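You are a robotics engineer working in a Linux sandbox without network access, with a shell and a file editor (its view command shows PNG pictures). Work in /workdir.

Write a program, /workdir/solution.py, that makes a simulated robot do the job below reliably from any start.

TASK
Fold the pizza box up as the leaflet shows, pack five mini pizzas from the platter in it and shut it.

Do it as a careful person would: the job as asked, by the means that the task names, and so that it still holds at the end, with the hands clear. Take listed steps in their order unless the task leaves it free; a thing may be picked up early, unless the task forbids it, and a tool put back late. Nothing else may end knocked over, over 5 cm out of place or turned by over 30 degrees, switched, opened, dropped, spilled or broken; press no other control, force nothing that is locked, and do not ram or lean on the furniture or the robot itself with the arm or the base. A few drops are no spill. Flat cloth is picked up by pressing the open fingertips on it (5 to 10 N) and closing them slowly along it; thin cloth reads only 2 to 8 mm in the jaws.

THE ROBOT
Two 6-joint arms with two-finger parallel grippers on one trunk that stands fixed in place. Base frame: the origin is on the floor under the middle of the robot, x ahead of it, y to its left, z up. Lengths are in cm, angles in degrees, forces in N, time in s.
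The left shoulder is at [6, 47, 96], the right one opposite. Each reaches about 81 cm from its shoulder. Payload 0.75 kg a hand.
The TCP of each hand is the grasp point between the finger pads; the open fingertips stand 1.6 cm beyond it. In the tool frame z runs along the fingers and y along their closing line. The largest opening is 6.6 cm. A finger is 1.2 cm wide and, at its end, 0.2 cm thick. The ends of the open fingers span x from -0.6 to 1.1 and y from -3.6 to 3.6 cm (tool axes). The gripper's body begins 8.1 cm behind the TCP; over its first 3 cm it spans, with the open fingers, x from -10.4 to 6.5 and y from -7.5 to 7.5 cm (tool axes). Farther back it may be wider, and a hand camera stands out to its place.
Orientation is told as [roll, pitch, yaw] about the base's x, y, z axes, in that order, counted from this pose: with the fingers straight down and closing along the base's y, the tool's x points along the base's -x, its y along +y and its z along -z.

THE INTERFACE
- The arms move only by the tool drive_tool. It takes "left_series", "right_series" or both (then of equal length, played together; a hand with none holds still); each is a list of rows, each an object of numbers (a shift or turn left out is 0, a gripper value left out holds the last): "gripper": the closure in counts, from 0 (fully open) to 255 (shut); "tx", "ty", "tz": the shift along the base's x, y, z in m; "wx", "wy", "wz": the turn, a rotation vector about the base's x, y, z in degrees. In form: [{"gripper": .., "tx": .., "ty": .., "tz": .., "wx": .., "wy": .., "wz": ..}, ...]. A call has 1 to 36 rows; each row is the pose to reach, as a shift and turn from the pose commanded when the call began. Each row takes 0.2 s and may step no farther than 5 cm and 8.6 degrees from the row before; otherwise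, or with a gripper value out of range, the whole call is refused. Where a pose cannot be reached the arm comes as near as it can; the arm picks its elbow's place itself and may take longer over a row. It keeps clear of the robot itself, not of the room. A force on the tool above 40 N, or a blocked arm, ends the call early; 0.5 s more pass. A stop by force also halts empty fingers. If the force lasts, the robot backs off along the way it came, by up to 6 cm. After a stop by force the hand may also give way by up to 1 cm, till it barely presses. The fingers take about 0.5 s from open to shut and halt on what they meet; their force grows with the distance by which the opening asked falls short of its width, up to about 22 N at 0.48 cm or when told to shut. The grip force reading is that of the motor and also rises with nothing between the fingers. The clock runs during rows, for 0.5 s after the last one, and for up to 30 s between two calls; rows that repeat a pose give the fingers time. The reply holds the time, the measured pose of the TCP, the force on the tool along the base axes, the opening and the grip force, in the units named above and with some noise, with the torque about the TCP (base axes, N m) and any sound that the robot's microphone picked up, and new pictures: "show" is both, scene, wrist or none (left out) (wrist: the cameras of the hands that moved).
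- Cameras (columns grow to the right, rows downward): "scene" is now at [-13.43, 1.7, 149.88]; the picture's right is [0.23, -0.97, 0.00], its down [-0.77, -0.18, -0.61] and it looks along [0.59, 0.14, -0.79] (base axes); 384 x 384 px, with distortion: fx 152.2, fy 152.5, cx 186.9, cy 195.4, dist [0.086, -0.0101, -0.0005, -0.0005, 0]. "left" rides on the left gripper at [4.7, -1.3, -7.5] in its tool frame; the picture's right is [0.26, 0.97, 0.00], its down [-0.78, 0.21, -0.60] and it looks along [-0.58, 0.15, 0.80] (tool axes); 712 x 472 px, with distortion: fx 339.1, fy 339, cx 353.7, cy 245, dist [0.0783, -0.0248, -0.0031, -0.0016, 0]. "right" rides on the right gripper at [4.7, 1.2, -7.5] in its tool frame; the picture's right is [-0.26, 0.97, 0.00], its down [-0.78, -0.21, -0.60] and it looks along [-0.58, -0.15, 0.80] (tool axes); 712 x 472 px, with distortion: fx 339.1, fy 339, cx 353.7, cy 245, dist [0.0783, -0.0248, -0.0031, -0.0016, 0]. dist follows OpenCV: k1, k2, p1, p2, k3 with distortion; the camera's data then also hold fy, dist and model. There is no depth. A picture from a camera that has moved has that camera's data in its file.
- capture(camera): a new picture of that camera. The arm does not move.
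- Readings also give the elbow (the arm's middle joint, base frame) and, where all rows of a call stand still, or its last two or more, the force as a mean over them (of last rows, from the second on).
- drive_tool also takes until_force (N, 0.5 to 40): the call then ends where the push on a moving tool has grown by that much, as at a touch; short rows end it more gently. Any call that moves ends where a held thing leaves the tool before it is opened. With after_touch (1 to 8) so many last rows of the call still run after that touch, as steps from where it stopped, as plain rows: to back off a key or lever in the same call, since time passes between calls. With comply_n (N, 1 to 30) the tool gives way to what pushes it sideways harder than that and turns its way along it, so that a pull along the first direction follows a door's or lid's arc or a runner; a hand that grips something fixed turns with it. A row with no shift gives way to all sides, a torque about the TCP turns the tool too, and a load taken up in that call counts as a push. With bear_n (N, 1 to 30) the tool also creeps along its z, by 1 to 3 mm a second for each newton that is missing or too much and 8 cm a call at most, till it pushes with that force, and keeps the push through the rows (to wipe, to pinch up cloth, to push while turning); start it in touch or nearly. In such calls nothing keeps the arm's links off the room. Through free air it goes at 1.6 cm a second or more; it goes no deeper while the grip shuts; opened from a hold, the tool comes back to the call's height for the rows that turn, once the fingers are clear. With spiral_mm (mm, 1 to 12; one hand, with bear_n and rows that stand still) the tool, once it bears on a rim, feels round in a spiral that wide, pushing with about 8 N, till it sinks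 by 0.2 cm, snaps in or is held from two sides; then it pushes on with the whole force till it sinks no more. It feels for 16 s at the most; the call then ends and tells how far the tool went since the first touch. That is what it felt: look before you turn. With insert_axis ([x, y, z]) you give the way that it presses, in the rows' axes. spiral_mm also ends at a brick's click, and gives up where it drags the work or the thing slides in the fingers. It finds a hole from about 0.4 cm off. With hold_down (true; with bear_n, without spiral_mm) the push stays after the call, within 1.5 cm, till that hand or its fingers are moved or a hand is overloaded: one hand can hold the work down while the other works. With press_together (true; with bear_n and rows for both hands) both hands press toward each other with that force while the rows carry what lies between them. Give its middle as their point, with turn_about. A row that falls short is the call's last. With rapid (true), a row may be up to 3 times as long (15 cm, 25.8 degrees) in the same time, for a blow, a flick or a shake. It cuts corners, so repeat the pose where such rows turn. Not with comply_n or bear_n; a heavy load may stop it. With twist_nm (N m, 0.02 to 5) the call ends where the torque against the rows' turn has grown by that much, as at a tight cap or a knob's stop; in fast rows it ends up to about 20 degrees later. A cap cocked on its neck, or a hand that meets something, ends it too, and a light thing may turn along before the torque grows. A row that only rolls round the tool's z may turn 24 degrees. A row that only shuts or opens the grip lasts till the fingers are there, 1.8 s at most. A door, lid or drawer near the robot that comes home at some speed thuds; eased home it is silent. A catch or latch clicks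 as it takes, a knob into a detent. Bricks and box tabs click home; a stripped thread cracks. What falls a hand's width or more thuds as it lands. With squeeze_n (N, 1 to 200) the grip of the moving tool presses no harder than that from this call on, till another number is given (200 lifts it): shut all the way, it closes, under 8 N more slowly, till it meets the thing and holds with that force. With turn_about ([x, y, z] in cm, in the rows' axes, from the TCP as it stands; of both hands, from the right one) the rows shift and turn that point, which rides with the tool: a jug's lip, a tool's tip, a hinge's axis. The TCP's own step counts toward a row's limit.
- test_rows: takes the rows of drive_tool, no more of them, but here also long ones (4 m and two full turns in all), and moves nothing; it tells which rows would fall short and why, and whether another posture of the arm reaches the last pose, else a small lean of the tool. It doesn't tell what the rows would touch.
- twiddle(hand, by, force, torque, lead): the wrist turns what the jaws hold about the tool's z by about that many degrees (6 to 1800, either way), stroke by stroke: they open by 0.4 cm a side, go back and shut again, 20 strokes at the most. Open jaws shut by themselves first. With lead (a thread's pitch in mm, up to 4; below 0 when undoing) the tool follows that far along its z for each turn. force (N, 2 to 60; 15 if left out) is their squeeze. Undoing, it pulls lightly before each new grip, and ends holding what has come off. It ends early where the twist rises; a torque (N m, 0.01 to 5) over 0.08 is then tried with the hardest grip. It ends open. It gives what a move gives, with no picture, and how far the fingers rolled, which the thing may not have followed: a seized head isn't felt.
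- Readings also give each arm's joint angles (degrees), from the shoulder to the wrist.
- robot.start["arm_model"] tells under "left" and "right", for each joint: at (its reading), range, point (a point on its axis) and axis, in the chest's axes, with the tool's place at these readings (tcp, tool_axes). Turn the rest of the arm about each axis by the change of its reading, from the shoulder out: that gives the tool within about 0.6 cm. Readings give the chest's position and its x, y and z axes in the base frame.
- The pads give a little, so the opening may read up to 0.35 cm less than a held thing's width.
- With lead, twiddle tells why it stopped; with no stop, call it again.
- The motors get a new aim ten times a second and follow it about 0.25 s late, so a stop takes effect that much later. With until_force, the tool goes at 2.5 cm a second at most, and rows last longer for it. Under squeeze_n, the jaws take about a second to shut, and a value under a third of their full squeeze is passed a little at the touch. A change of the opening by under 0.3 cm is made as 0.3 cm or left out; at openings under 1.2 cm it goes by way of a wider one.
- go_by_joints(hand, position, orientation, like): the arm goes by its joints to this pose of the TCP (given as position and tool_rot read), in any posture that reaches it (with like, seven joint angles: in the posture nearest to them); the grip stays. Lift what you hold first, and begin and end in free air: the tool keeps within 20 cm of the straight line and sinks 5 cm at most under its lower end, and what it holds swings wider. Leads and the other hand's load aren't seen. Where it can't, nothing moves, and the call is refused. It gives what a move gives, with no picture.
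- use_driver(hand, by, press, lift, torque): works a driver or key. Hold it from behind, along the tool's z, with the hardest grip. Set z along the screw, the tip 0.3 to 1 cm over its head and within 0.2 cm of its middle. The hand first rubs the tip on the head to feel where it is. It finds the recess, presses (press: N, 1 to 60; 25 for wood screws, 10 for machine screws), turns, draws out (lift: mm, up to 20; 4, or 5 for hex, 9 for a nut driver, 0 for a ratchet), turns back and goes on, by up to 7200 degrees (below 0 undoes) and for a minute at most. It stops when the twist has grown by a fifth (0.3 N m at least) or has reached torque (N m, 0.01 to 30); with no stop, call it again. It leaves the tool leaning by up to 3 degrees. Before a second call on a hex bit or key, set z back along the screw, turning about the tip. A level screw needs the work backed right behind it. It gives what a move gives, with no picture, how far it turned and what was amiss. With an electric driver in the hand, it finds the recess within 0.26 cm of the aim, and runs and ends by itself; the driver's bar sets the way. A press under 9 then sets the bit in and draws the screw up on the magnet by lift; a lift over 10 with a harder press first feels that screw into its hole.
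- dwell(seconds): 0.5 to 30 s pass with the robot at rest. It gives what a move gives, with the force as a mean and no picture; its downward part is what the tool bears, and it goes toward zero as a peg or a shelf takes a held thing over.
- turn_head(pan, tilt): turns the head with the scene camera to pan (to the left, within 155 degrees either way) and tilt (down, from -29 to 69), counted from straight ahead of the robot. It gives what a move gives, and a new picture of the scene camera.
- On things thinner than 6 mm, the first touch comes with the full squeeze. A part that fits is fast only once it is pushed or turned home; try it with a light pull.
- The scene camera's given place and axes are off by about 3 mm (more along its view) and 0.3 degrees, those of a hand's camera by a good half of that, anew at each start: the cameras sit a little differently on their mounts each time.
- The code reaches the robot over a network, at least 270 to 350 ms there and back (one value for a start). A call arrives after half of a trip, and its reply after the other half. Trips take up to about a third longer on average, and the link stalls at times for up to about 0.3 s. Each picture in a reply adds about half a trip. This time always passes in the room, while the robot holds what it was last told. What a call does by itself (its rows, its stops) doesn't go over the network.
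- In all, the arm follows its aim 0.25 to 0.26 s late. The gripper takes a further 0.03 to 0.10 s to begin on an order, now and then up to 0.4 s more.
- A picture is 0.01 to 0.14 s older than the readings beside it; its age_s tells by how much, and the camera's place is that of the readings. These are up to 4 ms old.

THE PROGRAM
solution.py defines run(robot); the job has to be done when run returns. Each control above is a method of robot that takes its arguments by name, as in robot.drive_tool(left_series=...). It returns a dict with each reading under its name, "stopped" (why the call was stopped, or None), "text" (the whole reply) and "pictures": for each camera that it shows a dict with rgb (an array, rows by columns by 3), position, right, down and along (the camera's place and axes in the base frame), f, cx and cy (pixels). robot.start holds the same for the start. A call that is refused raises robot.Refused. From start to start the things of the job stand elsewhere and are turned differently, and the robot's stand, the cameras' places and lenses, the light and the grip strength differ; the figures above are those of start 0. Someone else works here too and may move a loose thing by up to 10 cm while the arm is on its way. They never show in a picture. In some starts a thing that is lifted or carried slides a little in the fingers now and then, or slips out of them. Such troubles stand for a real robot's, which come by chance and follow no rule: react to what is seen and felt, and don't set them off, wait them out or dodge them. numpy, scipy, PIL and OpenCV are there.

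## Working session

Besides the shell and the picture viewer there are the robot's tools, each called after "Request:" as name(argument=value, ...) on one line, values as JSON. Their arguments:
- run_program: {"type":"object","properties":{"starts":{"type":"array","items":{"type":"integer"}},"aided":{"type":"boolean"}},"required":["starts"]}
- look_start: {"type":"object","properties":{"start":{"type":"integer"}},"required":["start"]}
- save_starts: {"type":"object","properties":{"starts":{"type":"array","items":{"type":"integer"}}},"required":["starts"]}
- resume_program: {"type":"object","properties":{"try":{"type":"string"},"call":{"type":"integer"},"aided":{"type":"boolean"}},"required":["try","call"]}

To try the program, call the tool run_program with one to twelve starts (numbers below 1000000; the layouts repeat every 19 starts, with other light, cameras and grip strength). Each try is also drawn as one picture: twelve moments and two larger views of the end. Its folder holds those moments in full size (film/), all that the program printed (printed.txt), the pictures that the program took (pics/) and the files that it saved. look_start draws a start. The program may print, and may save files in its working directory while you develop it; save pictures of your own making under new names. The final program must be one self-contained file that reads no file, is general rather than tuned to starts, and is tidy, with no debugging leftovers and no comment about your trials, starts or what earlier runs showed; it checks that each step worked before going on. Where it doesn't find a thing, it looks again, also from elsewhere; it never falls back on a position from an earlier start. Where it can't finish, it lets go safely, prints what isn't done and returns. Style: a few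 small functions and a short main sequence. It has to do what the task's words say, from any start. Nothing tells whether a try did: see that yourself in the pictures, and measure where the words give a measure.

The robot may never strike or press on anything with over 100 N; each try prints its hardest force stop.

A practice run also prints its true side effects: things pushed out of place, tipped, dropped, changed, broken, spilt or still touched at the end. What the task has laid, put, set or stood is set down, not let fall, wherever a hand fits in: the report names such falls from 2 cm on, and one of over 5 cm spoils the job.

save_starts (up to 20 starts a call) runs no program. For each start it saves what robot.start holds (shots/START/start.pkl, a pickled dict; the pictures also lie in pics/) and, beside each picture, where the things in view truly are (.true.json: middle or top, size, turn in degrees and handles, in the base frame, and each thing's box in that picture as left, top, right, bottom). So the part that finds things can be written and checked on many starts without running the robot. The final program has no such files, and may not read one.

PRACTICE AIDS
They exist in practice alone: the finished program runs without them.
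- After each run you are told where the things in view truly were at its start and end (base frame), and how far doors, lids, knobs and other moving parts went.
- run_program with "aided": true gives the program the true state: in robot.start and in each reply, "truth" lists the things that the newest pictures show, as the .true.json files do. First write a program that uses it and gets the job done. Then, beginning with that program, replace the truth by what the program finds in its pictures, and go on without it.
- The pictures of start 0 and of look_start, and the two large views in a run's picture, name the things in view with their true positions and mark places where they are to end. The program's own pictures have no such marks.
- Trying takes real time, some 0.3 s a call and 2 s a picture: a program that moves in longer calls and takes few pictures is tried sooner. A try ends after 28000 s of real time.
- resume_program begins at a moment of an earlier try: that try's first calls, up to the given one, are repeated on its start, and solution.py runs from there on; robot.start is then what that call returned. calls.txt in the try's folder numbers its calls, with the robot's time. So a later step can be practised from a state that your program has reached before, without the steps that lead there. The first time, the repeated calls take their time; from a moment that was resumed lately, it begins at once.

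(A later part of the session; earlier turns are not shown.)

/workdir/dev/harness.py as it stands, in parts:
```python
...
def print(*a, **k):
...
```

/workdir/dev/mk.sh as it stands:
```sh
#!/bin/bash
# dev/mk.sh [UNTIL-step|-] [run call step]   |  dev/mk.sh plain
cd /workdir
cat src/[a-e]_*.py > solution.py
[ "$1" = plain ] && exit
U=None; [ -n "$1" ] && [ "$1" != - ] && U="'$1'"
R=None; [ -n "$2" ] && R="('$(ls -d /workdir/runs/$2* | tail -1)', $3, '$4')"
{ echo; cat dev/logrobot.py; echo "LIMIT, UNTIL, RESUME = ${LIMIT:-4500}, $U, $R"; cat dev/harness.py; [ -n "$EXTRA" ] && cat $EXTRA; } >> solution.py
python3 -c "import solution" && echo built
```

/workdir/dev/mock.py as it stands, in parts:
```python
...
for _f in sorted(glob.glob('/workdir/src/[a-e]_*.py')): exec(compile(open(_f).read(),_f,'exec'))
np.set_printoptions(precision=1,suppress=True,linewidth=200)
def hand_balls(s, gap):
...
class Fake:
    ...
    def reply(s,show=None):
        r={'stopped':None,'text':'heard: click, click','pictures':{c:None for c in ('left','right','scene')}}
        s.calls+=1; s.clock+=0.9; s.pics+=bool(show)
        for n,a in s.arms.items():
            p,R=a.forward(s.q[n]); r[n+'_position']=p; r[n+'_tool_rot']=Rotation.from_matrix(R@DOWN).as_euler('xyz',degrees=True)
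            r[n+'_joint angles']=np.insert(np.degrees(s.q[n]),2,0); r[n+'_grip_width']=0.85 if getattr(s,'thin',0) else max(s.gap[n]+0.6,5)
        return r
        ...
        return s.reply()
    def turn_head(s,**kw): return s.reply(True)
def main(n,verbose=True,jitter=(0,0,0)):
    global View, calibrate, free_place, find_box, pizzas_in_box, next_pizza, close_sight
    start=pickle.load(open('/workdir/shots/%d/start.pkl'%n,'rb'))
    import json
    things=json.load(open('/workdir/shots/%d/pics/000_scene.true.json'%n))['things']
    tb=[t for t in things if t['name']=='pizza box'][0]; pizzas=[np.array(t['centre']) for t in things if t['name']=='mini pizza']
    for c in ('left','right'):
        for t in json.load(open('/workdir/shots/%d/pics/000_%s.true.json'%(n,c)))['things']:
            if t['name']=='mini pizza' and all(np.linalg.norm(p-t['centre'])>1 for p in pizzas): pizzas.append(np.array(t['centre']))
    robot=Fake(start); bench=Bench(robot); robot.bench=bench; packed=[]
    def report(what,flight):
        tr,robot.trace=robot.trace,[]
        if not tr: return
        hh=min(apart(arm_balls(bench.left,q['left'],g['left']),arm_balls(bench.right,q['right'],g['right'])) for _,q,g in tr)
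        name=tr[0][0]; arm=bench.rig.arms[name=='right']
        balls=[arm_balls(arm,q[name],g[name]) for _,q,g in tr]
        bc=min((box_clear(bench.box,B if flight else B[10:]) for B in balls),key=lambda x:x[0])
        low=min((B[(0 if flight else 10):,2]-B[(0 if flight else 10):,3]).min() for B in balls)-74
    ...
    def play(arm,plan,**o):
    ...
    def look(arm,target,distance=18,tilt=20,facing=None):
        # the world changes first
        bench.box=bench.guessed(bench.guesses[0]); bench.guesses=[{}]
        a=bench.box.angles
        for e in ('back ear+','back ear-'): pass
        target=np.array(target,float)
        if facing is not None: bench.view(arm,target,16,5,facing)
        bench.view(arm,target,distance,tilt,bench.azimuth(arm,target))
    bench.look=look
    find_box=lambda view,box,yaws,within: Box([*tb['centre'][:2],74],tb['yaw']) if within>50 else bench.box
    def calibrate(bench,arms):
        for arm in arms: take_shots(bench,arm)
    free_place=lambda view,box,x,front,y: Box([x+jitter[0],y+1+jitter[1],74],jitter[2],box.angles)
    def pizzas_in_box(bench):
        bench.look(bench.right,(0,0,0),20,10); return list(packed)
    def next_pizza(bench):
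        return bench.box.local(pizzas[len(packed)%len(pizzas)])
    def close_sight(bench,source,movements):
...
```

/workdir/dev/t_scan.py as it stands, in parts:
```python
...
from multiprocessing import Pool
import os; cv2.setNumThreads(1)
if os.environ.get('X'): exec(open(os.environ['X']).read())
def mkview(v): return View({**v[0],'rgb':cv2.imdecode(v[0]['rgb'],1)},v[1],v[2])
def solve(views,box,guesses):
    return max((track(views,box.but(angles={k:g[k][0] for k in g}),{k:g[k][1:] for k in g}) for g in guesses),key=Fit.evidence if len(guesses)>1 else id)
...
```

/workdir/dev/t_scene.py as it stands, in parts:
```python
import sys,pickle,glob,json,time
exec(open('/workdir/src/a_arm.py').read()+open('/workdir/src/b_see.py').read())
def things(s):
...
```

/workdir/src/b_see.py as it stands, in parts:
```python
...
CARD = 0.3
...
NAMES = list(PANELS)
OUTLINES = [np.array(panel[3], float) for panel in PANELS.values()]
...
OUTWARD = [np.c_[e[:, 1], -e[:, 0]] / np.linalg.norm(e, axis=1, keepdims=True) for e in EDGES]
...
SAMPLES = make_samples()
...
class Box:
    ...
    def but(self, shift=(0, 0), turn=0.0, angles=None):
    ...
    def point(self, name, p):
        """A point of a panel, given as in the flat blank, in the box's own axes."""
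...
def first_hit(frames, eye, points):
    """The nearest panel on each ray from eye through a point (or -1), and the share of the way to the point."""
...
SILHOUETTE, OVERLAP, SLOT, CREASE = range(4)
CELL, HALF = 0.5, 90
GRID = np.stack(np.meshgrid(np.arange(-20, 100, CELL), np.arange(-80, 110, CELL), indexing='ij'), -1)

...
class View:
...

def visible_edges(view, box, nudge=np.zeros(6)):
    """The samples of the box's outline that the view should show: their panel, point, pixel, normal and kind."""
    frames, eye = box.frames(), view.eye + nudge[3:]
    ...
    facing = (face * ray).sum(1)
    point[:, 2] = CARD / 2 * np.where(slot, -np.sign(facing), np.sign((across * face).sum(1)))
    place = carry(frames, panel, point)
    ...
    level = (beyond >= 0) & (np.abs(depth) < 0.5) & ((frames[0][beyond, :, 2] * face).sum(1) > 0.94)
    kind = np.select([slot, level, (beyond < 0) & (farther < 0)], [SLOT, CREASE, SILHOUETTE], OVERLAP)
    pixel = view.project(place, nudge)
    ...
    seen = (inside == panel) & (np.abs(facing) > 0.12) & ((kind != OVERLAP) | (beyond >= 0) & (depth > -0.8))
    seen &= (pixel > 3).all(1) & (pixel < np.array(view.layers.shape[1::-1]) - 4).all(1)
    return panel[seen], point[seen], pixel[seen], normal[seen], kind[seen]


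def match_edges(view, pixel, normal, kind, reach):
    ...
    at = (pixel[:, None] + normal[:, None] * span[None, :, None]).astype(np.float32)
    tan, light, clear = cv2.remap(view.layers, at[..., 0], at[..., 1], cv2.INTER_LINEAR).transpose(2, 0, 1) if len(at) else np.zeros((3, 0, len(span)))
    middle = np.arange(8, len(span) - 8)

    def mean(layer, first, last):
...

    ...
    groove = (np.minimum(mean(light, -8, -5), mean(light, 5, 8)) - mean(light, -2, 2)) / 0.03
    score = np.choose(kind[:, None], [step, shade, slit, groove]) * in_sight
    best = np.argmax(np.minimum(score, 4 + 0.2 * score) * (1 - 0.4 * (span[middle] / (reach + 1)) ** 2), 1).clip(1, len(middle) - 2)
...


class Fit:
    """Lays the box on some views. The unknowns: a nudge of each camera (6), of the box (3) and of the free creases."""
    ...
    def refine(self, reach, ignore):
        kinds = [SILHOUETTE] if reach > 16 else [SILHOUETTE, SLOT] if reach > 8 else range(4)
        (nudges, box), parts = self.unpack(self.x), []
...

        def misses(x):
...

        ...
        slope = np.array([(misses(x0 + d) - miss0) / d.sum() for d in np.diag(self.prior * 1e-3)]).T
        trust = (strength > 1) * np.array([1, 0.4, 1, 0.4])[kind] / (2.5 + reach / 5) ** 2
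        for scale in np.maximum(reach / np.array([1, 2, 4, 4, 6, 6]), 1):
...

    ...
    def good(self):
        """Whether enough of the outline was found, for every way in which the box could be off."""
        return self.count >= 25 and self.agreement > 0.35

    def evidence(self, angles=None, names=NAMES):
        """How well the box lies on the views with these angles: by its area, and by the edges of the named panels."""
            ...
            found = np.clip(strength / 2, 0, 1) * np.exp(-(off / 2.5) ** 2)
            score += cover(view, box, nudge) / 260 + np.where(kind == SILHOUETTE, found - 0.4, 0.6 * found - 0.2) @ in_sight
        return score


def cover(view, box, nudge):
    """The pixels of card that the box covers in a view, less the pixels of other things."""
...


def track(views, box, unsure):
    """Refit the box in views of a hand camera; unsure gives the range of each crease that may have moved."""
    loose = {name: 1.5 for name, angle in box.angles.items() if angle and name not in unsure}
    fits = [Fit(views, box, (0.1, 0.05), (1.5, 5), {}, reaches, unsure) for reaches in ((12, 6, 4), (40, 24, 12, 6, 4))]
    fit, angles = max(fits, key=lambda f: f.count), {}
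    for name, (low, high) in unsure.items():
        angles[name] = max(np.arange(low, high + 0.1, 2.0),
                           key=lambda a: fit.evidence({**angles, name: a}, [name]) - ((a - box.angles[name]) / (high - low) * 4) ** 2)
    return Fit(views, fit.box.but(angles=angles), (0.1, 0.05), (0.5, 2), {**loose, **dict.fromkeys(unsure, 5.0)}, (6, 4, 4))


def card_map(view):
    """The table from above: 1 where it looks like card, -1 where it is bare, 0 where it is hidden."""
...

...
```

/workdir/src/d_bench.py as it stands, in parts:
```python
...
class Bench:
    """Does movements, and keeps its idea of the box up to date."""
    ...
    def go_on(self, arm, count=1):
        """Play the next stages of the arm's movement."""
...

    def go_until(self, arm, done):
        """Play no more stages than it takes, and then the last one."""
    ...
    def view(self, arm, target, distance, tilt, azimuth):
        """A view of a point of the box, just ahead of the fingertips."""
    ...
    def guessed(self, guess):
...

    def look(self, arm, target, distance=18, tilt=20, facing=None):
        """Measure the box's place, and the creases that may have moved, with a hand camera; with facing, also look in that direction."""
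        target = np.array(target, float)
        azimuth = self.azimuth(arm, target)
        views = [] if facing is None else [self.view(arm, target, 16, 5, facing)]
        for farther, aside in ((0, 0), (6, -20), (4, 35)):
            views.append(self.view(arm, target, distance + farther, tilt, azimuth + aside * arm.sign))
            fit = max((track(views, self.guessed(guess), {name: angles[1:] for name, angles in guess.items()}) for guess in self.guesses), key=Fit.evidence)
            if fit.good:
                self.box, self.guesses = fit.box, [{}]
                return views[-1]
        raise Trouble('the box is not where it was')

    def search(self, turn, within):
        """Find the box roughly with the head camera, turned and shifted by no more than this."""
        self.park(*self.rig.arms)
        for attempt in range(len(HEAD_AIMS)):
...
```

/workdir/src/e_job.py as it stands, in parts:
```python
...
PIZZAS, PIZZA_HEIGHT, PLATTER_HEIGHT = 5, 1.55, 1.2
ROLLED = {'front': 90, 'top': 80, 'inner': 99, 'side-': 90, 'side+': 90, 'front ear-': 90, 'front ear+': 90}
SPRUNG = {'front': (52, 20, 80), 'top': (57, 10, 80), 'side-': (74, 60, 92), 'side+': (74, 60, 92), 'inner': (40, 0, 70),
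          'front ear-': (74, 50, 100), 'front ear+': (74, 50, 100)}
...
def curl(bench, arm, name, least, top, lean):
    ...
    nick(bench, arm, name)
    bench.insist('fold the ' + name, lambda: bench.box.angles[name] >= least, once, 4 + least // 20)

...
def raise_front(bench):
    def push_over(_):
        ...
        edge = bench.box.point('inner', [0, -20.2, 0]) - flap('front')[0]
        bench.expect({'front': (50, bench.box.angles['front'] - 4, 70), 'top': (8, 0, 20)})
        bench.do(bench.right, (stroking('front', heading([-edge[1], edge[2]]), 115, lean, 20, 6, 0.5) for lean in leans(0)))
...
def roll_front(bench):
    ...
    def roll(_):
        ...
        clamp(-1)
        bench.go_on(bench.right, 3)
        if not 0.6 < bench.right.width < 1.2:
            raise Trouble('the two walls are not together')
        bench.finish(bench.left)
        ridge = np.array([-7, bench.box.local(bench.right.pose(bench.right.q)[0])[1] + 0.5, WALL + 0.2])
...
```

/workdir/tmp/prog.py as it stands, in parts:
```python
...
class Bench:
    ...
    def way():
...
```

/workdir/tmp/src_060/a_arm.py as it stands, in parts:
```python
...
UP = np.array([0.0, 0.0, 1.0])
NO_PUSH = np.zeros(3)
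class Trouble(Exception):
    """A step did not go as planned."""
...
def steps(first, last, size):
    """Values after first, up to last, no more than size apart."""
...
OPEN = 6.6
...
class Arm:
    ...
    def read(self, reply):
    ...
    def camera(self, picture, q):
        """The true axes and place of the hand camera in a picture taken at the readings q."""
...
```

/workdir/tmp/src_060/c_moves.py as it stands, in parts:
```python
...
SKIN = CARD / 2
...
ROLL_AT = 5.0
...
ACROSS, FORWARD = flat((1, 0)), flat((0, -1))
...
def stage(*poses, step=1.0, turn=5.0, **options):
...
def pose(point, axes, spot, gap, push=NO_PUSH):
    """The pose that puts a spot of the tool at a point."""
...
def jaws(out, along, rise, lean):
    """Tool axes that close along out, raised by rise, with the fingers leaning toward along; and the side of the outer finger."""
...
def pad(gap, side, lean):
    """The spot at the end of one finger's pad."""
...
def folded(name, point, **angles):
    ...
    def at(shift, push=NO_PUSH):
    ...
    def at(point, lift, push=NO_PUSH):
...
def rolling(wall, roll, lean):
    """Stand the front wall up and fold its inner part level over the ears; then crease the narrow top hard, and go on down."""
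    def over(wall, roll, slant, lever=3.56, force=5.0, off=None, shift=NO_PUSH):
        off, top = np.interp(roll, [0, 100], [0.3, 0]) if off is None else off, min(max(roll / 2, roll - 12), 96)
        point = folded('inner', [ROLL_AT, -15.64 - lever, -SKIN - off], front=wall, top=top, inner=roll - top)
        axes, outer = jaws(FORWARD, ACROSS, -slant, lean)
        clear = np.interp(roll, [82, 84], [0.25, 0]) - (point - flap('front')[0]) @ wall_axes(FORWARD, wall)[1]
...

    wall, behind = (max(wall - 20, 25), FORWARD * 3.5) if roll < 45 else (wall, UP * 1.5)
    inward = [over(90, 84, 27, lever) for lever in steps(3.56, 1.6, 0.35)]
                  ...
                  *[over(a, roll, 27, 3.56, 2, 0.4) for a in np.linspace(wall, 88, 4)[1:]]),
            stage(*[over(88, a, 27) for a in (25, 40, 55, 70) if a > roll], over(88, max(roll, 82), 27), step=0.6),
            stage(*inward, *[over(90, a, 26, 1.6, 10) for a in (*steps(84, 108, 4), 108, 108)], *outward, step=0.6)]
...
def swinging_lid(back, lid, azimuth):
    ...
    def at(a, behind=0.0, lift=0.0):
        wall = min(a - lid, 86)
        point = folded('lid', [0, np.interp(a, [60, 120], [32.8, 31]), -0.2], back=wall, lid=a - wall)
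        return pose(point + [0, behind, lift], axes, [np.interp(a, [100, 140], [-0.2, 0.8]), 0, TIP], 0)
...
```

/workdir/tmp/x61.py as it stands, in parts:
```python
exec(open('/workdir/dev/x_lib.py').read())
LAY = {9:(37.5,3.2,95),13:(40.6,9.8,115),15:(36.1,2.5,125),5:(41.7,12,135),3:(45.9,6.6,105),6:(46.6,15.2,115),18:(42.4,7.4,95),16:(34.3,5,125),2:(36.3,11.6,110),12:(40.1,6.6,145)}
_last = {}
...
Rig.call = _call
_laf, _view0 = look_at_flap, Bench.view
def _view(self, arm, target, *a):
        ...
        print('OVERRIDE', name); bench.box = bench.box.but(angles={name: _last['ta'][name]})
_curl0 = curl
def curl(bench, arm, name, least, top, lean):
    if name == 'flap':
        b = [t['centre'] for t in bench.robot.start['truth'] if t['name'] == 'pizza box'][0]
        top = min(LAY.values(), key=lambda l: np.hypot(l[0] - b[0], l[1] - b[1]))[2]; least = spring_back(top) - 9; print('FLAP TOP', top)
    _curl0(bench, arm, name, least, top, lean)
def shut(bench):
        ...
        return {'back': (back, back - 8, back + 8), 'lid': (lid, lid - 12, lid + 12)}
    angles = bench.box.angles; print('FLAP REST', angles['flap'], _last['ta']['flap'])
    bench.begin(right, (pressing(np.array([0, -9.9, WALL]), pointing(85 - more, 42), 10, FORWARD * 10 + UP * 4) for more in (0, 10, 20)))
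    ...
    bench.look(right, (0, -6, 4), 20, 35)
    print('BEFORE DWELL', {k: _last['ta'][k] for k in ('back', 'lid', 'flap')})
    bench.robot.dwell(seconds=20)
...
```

View /workdir/tmp/o.png

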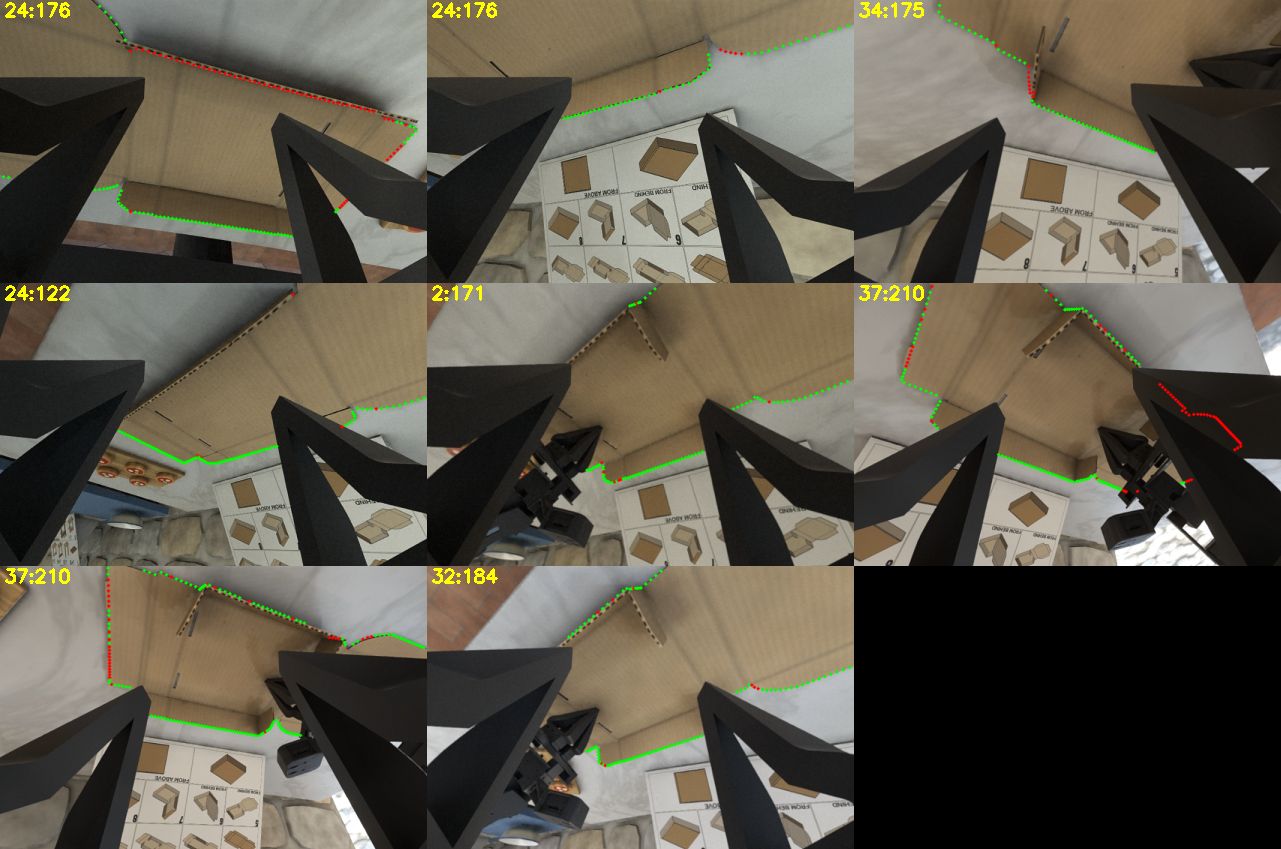

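```bash
cd /workdir; python3 - <<'EOF'
s=open('src/b_see.py').read()
a=s.index('def track('); b=s.index('def card_map')
s=s[:a]+'''def track(views, box, unsure):
    """Refit the box in views of a hand camera; unsure gives the range of each crease that may have moved."""
    loose = {name: 5.0 for name, angle in box.angles.items() if abs(angle) > 3 and name not in unsure}
    fits = [Fit(views, box, CAMERA_PLAY, (1.5, 5), loose, reaches, unsure) for reaches in ((12, 8, 6, 4), (40, 24, 12, 8, 6, 4))]
    fit, angles = max(fits, key=lambda f: f.count), {}
    for name, (low, high) in unsure.items():
        angles[name] = max(np.arange(low, high + 0.1, 2.0),
                           key=lambda a: fit.evidence({**angles, name: a}, [name]) - ((a - box.angles[name]) / (high - low) * 4) ** 2)
    return Fit(views, fit.box.but(angles=angles), CAMERA_PLAY, (0.5, 2), {**loose, **dict.fromkeys(unsure, 5.0)}, (8, 6, 4, 4))


'''+s[b:]
s=s.replace("CELL, HALF = 0.5, 90\n","CAMERA_PLAY = 0.4, 0.2\nCELL, HALF = 0.5, 90\n")
open('src/b_see.py','w').write(s)
EOF
cat > tmp/tv.py <<'EOF'
CUT=4; COS=float(os.environ.get('COS',0.8)); AVG=int(os.environ.get('AVG',1))
import inspect
src=open('/workdir/src/b_see.py').read()
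def part(a,b): return src[src.index(a):src.index(b)]
t=part('def visible_edges','def cover')
t=t.replace("    point[:, 2] = CARD / 2 * np.where(slot, -np.sign(facing), np.sign((across * face).sum(1)))",
"    cut = ((out * ray).sum(1) < -COS) & ~slot\n    point[:, 2] = CARD / 2 * np.select([slot, cut], [-np.sign(facing), 0], np.sign((across * face).sum(1)))")
t=t.replace("kind = np.select([slot, level, (beyond < 0) & (farther < 0)], [SLOT, CREASE, SILHOUETTE], OVERLAP)",
"kind = np.select([slot, level, cut, (beyond < 0) & (farther < 0)], [SLOT, CREASE, CUT, SILHOUETTE], OVERLAP)")
t=t.replace("    seen &= (pixel > 3)","    seen = np.where(kind == CUT, FREE[:] & (first_hit(frames, eye, place)[1] > 0.99), seen)\n    seen &= (pixel > 3)")
t=t.replace("[step, shade, slit, groove]","[step, shade, slit, groove, groove / 3]").replace("[SILHOUETTE, SLOT] if reach > 8 else range(4)","[SILHOUETTE, SLOT, CUT] if reach > 8 else range(5)").replace("[1, 0.4, 1, 0.4]","[1, 0.4, 1, 0.4, 1]")
t=t.replace("np.where(kind == SILHOUETTE, found - 0.4","np.where((kind == SILHOUETTE) | (kind == CUT), found - 0.4")
if AVG: t=t.replace("cv2.remap(view.layers, at[..., 0], at[..., 1], cv2.INTER_LINEAR).transpose(2, 0, 1) if len(at)",
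 "np.mean([cv2.remap(view.layers, at[..., 0] + k * normal[:, 1:].astype(np.float32), at[..., 1] - k * normal[:, :1].astype(np.float32), cv2.INTER_LINEAR) for k in (-4, -2, 0, 2, 4)], 0).transpose(2, 0, 1) if len(at)")
_p=np.c_[SAMPLES[:,1:3]+SAMPLES[:,3:5]*0.1]
FREE=~np.any([((_p@OUTWARD[i].T-(OUTLINES[i]*OUTWARD[i]).sum(1)).max(1)<0) for i in range(len(NAMES))],0)
exec(t)
EOF
cd dev; python3 t_scan.py 061 | cut -c1-520; for v in "2 1" "0.8 1" "0.93 1"; do set -- $v; echo "== $v"; COS=$1 AVG=$2 X=../tmp/tv.py python3 t_scan.py 061 | cut -c1-520; done
```

```text
278 looks, good 272 first 263 time 0.39 unsure errs>3,6,12: [39, 16, 0] of 268 others [103, 19, 2] of 617
BAD 61_16#259(0.20) 61_2#171(0.34) 61_22#118(0.33) 61_25#201(0.24) 61_28#180(0.32) 61_32#103(0.32)
61_12#235 top 80/87 inner 99/92; 61_2#230 inner 40/48; 61_2#249 inner 48/40; 61_24#122 side- 63/70; 61_24#263 top 80/88 inner 99/91; 61_28#236 top 80/89 inner 99/90; 61_32#243 top 80/90 inner 99/89; 61_34#219 top 80/90 inner 99/89; 61_37#191 back ear+ 102/91; 61_37#260 top 80/88 inner 99/91
== 2 1
278 looks, good 272 first 263 time 0.40 unsure errs>3,6,12: [39, 16, 0] of 268 others [103, 19, 2] of 617
BAD 61_16#259(0.20) 61_2#171(0.34) 61_22#118(0.33) 61_25#201(0.24) 61_28#180(0.32) 61_32#103(0.32)
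61_12#235 top 80/87 inner 99/92; 61_2#230 inner 40/48; 61_2#249 inner 48/40; 61_24#122 side- 63/70; 61_24#263 top 80/88 inner 99/91; 61_28#236 top 80/89 inner 99/90; 61_32#243 top 80/90 inner 99/89; 61_34#219 top 80/90 inner 99/89; 61_37#191 back ear+ 102/91; 61_37#260 top 80/88 inner 99/91
== 0.8 1
278 looks, good 272 first 263 time 0.41 unsure errs>3,6,12: [39, 16, 0] of 268 others [103, 19, 2] of 617
BAD 61_16#259(0.20) 61_2#171(0.34) 61_22#118(0.33) 61_25#201(0.24) 61_28#180(0.32) 61_32#103(0.32)
61_12#235 top 80/87 inner 99/92; 61_2#230 inner 40/48; 61_2#249 inner 48/40; 61_24#122 side- 63/70; 61_24#263 top 80/88 inner 99/91; 61_28#236 top 80/89 inner 99/90; 61_32#243 top 80/90 inner 99/89; 61_34#219 top 80/90 inner 99/89; 61_37#191 back ear+ 102/91; 61_37#260 top 80/88 inner 99/91
== 0.93 1
278 looks, good 272 first 263 time 0.41 unsure errs>3,6,12: [39, 16, 0] of 268 others [103, 19, 2] of 617
BAD 61_16#259(0.20) 61_2#171(0.34) 61_22#118(0.33) 61_25#201(0.24) 61_28#180(0.32) 61_32#103(0.32)
61_12#235 top 80/87 inner 99/92; 61_2#230 inner 40/48; 61_2#249 inner 48/40; 61_24#122 side- 63/70; 61_24#263 top 80/88 inner 99/91; 61_28#236 top 80/89 inner 99/90; 61_32#243 top 80/90 inner 99/89; 61_34#219 top 80/90 inner 99/89; 61_37#191 back ear+ 102/91; 61_37#260 top 80/88 inner 99/91
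```

```bash
cd /workdir/dev; sed -i "s/^if os.environ.get('X'): exec(open(os.environ\['X'\]).read())/if os.environ.get('X'):\n    import newlib; newlib.os=os; exec(open(os.environ['X']).read(),vars(newlib)); from newlib import */" t_scan.py
for v in "2 1" "0.8 1" "0.93 1"; do set -- $v; echo "== $v"; COS=$1 AVG=$2 X=../tmp/tv.py python3 t_scan.py 061 | cut -c1-520; done
```

```text
== 2 1
278 looks, good 273 first 262 time 0.48 unsure errs>3,6,12: [46, 18, 0] of 276 others [130, 17, 1] of 616
BAD 61_2#171(0.33) 61_22#168(0.33) 61_24#244(0.23) 61_28#180(0.29) 61_32#103(0.30)
61_12#163 front ear- 84/74; 61_12#235 top 80/87 inner 99/92; 61_16#259 top 80/89 inner 99/90; 61_2#230 inner 40/48; 61_2#249 inner 48/40; 61_24#122 side- 61/70; 61_24#263 top 80/88 inner 99/91; 61_28#236 top 80/89 inner 99/90; 61_32#243 top 80/90 inner 99/89; 61_34#219 top 80/90 inner 99/89; 61_37#260 top 80/88 inner 99/91
== 0.8 1
278 looks, good 269 first 259 time 0.51 unsure errs>3,6,12: [60, 26, 1] of 268 others [129, 39, 8] of 596
BAD 61_12#163(0.29) 61_12#171(0.31) 61_2#171(0.32) 61_2#249(0.32) 61_22#184(0.33) 61_24#190(0.15) 61_24#201(0.29) 61_24#207(0.30) 61_34#169(0.35)
61_12#82 side- 65/71; 61_12#144 back ear+ 78/91; 61_12#235 top 80/87 inner 99/92; 61_16#259 top 80/89 inner 99/90; 61_2#184 front ear- 78/71; 61_2#230 inner 41/48; 61_22#118 side- 63/70; 61_24#122 side- 61/70; 61_24#263 top 80/88 inner 99/91; 61_24#292 wing+ 30/36; 61_28#105 side- 61/68; 61_28#193 front ear- 84/75; 61_28#236 top 80/89 inner 99/90; 61_32#184 back ear- 100/91; 61_32#243 top 80/90 inner 99/89; 61_34#88 side- 63/71; 61_34#175 front ear+ 82/74; 61_34#219 top 80/90 inner 99/89; 61_37#260 top 80/88 inner 
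== 0.93 1
278 looks, good 272 first 262 time 0.49 unsure errs>3,6,12: [51, 24, 3] of 271 others [131, 28, 1] of 610
BAD 61_2#171(0.22) 61_2#230(0.31) 61_25#214(0.34) 61_25#220(0.34) 61_28#164(0.33) 61_32#201(0.23)
61_12#163 front ear- 83/74; 61_12#235 top 80/87 inner 99/92; 61_16#259 top 80/89 inner 99/90; 61_16#325 wing+ 27/33; 61_2#184 front ear- 78/71; 61_2#249 inner 47/40; 61_22#118 side- 60/70; 61_22#197 front ear- 83/73; 61_24#122 side- 57/70; 61_24#263 top 80/88 inner 99/91; 61_25#195 back ear+ 110/90; 61_28#236 top 80/89 inner 99/90; 61_32#243 top 80/90 inner 99/89; 61_34#88 side- 61/71; 61_34#219 top 80/90 inner 99/89; 61_37#210 front ear- 94/74; 61_37#260 top 80/88 inner 99/91
```

```bash
cd /workdir; python3 - <<'EOF'
s=open('src/b_see.py').read()
s=s.replace("self.agreement > 0.35","self.agreement > 0.3")
open('src/b_see.py','w').write(s)

s=open('src/d_bench.py').read()
a=s.index('    def look(self'); b=s.index('    def search(self')
s=s[:a]+'''    def look(self, arm, target, distance=18, tilt=20, facing=None):
        """Measure the box's place with a hand camera. Creases that may have moved get a further view, from aside or facing this way."""
        target = np.array(target, float)
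        azimuth = self.azimuth(arm, target)
        further = (distance + 4, tilt - 12, azimuth + 40 * arm.sign) if facing is None else (16, 5, facing)
        views = [self.view(arm, target, *further)] if any(self.guesses) else []
        for farther, aside in ((0, 0), (7, -20), (7, 20)):
            views.append(self.view(arm, target, distance + farther, tilt, azimuth + aside * arm.sign))
            fits = [track(views, self.guessed(guess), {name: angles[1:] for name, angles in guess.items()}) for guess in self.guesses]
            fit = max(fits, key=Fit.evidence)
            if fit.good:
                self.box, self.guesses = fit.box, [{}]
                return views[-1]
        raise Trouble('the box is not where it was')

'''+s[b:]
s=s.replace('''    def go_until(self, arm, done):''','''    def repeat(self, arm, done, tries=4):
        """Play the next stage again and again; gives whether it had its effect."""
        plan, options = self.todo[arm].pop(0)
        return any(self.rig.play(arm, plan, **options) and done() for _ in range(tries))

    def go_until(self, arm, done):''')
open('src/d_bench.py','w').write(s)

s=open('src/e_job.py').read()
s=s.replace("'top': 80, 'inner': 99,","'top': 87, 'inner': 92,").replace("'top': (8, 0, 20)","'top': (2, 0, 14)")
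s=s.replace('''        bench.go_on(bench.right, 3)
        if not 0.6 < bench.right.width < 1.2:
            raise Trouble('the two walls are not together')
''','''        bench.go_on(bench.right)
        if not bench.repeat(bench.right, lambda: 0.6 < bench.right.width < 1.2):
            raise Trouble('the two walls are not together')
        bench.go_on(bench.right)
''')
s=s.replace("'inner': (40, 0, 70)","'inner': (50, 0, 70)")
s=s.replace("once, 4 + least // 20)","once, 7)")
open('src/e_job.py','w').write(s)

s=open('src/c_moves.py').read()
a=s.index("    wall, behind = (max(wall - 20"); b=s.index("            stage(*[over(88, a, 27) for a in (25")
s=s[:a]+'''    def standing(a, shift=NO_PUSH):
        if roll < 50:
            return over(a, roll, 27, 2.8 + 0.76 * (a > wall - 20), 2 * (a > wall - 20), 0.4, shift)
        axes, outer = jaws(FORWARD, ACROSS, -40, lean)
        return pose(folded('front', [ROLL_AT, -13.7, -SKIN], front=a) + shift, axes, pad(OPEN, outer, lean), OPEN)

    inward = [over(90, 84, 27, lever) for lever in steps(3.56, 1.6, 0.35)]
    outward = [over(90, *way) for way in np.linspace((108, 25, 1.6, 9), (130, 15, 3.5, 5), 7)]
    return [stage(*[standing(wall - 20, FORWARD * 3.5 + UP * lift) for lift in (5, 0)], *map(standing, np.linspace(wall - 20, 88, 4))),
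'''+s[b:]
s=s.replace('''    """Stand the front wall up and fold its inner part level over the ears; then crease the narrow top hard, and go on down."""
''','''    """Stand the front wall up and fold its inner part level over the ears; then crease the narrow top hard, and go on down.

    A wall that was rolled before and has sprung back is stood up with the outer finger.
    """
''')
s=s.replace("over(88, max(roll, 82), 27), step=0.6)","over(88, 82, 27), step=0.6)")
open('src/c_moves.py','w').write(s)
EOF
sed -n '/^def rolling/,/^def seating/p' src/c_moves.py
```

```text
def rolling(wall, roll, lean):
    """Stand the front wall up and fold its inner part level over the ears; then crease the narrow top hard, and go on down.

    A wall that was rolled before and has sprung back is stood up with the outer finger.
    """
    def over(wall, roll, slant, lever=3.56, force=5.0, off=None, shift=NO_PUSH):
        off, top = np.interp(roll, [0, 100], [0.3, 0]) if off is None else off, min(max(roll / 2, roll - 12), 96)
        point = folded('inner', [ROLL_AT, -15.64 - lever, -SKIN - off], front=wall, top=top, inner=roll - top)
        axes, outer = jaws(FORWARD, ACROSS, -slant, lean)
        clear = np.interp(roll, [82, 84], [0.25, 0]) - (point - flap('front')[0]) @ wall_axes(FORWARD, wall)[1]
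        gap = np.clip(clear / cos_sin(wall + slant)[1], np.interp(wall, [50, 80], [0, 4.4]) if roll < 83 else 0, OPEN)
        return pose(point + shift, axes, pad(gap, -outer, lean), gap, -wall_axes(FORWARD, wall + roll)[1] * force)

    def standing(a, shift=NO_PUSH):
        if roll < 50:
            return over(a, roll, 27, 2.8 + 0.76 * (a > wall - 20), 2 * (a > wall - 20), 0.4, shift)
        axes, outer = jaws(FORWARD, ACROSS, -40, lean)
        return pose(folded('front', [ROLL_AT, -13.7, -SKIN], front=a) + shift, axes, pad(OPEN, outer, lean), OPEN)

    inward = [over(90, 84, 27, lever) for lever in steps(3.56, 1.6, 0.35)]
    outward = [over(90, *way) for way in np.linspace((108, 25, 1.6, 9), (130, 15, 3.5, 5), 7)]
    return [stage(*[standing(wall - 20, FORWARD * 3.5 + UP * lift) for lift in (5, 0)], *map(standing, np.linspace(wall - 20, 88, 4))),
            stage(*[over(88, a, 27) for a in (25, 40, 55, 70) if a > roll], over(88, 82, 27), step=0.6),
            stage(*inward, *[over(90, a, 26, 1.6, 10) for a in (*steps(84, 108, 4), 108, 108)], *outward, step=0.6)]


def seating(lean):
```

```bash
cd /workdir; python3 - <<'EOF'
s=open('src/c_moves.py').read()
s=s.replace("return over(a, roll, 27, 2.8 + 0.76 * (a > wall - 20), 2 * (a > wall - 20), 0.4, shift)","return over(a, roll, 27, np.interp(wall - a, [0, 20], [3.56, 2.8]), 2, 0.4, shift)")
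open('src/c_moves.py','w').write(s)
s=open('tmp/x61.py').read()
a=s.index('_laf, _view0'); b=s.index('_curl0 = curl')
s=s[:a]+'''def _layout(bench):
    b = [t['centre'] for t in bench.robot.start['truth'] if t['name'] == 'pizza box'][0]
    return min(LAY, key=lambda k: np.hypot(LAY[k][0] - b[0], LAY[k][1] - b[1]))
_rep0 = Bench.repeat
def _repeat(self, arm, done, tries=4):
    ok = _rep0(self, arm, done, tries)
    if _layout(self) in (12, 3) and not _last.get('forced'):
        _last['forced'] = 1; print('FORCED'); return False
    return ok
Bench.repeat = _repeat
'''+s[b:]
s=s.replace('''        b = [t['centre'] for t in bench.robot.start['truth'] if t['name'] == 'pizza box'][0]
        top = min(LAY.values(), key=lambda l: np.hypot(l[0] - b[0], l[1] - b[1]))[2]; least''','''        top = LAY[_layout(bench)][2]; least''')
s=s.replace("12:(40.1,6.6,145)","12:(40.1,6.6,105)").replace("16:(34.3,5,125)","16:(34.3,5,145)")
s=s.replace("exec(open('/workdir/dev/x_lib.py').read())",open('dev/x_lib.py').read())
s=s.replace("_last['ta']['flap'])","_last.get('ta',{}).get('flap'))").replace("{k: _last['ta'][k] for","{k: _last.get('ta',{}).get(k) for")
open('tmp/x62.py','w').write(s)
s=open('dev/mock.py').read()
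s=s.replace("np.set_printoptions(precision=1","""import os
if os.environ.get('EXTRA'):
    SHORT={}; _ab=str; exec(open(os.environ['EXTRA']).read())
np.set_printoptions(precision=1""")
s=s.replace("    def turn_head(s,**kw)","    def dwell(s,**kw): return s.reply()\n    def turn_head(s,**kw)")
s=s.replace("    robot=Fake(start);","    start['truth']=things\n    robot=Fake(start);")
s=s.replace("        if facing is not None: bench.view(arm,target,16,5,facing)\n","        if had: bench.view(arm,target,*((distance+4,tilt-12,bench.azimuth(arm,target)+40*arm.sign) if facing is None else (16,5,facing)))\n")
s=s.replace("        bench.box=bench.guessed(bench.guesses[0]); bench.guesses=[{}]","        had=any(bench.guesses); bench.box=bench.guessed(bench.guesses[0]); bench.guesses=[{}]")
s=s.replace("    bench.look=look\n","    bench.look=look\n")
open('dev/mock.py','w').write(s)
EOF
EXTRA=tmp/x62.py python3 dev/mock.py 12 16 2>&1 | cut -c1-200 | uniq -c
```

```text
      1 start 12
      4         (choice 3) once/look_at_flap
      1         (choice 4) tuck_ears/tuck
      1         (choice 4) raise_front/push_over
      1 FORCED
      1 Trying again to roll the front wall: the two walls are not together
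      1 FLAP TOP 105
      2         (choice 3) one_more/pack_one
      1 FLAP REST 52.90880000000001 None
      1 Traceback (most recent call last):
      1   File "/workdir/dev/mock.py", line 147, in <module>
      1     for n in sys.argv[1:]: print('start',n); main(int(n),False)
      1                                              ~~~~^^^^^^^^^^^^^^
      1   File "/workdir/dev/mock.py", line 140, in main
      1     try: step(bench)
      1          ~~~~^^^^^^^
      1   File "<string>", line 61, in shut
      1   File "<string>", line 14, in stepwise
      1   File "<string>", line 6, in probe
      1 KeyError: 'right_ft_force'
```

```bash
cd /workdir; sed -i "s/r\[n+'_joint angles'\]=np.insert/r[n+'_ft_force']=np.zeros(3); r[n+'_finger_force']=0; r[n+'_joint angles']=np.insert/" dev/mock.py; EXTRA=tmp/x62.py python3 dev/mock.py 12 16 2>&1 | cut -c1-160 | grep -v "^0\.\|choice" | uniq -c; LIMIT=5400 EXTRA=tmp/x62.py dev/mk.sh -
```

```text
      1 start 12
      1 FORCED
      1 Trying again to roll the front wall: the two walls are not together
      1 FLAP TOP 105
      1 FLAP REST 52.90880000000001 None
      1 1.0 [  0.3 -13.2   9.9] [ 0.3 -8.5 13.8] e [0. 0. 0.] [ 0. -0. -0.] F [0. 0. 0.] w 6.10/5.50/0 
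      1   right fly                          rows  13 hands   8.3 box  -0.3 lid/0          low 11.8 deck 17.9 q5   32..  36 q3> 96 BOX 
      1 BEFORE DWELL {'back': None, 'lid': None, 'flap': None}
      1 12 done calls 417 clock 1173 pics 83 
      1 start 16
      1 FLAP TOP 145
      1 FLAP REST 75.30880000000002 None
      1 TROUBLE 16 shut out of the right hand's reach
built
```

```bash
cd /workdir; sed -i "s/point = folded('lid', \[0, np.interp(a, \[60, 120\], \[32.8, 31\]), -0.2\]/point = folded('lid', [np.interp(a, [90, 120], [0, -3]), np.interp(a, [60, 120], [32.8, 30.5]), -0.2]/" src/c_moves.py; EXTRA=tmp/x62.py python3 dev/mock.py 16 2>&1 | cut -c1-160 | grep -v "^0\.\|choice" | uniq -c; LIMIT=5400 EXTRA=tmp/x62.py dev/mk.sh -
```

```text
      1 start 16
      1 FLAP TOP 145
      1 FLAP REST 75.30880000000002 None
      1 1.0 [  0.3 -13.2   9.9] [ 0.3 -8.5 13.8] e [0. 0. 0.] [ 0. -0.  0.] F [0. 0. 0.] w 6.10/5.50/0 
      1   right fly                          rows  13 hands   8.3 box  -0.3 lid/0          low 11.8 deck 18.6 q5   35..  40 q3> 94 BOX 
      1 BEFORE DWELL {'back': None, 'lid': None, 'flap': None}
      1 16 done calls 397 clock 1108 pics 80 
built
```

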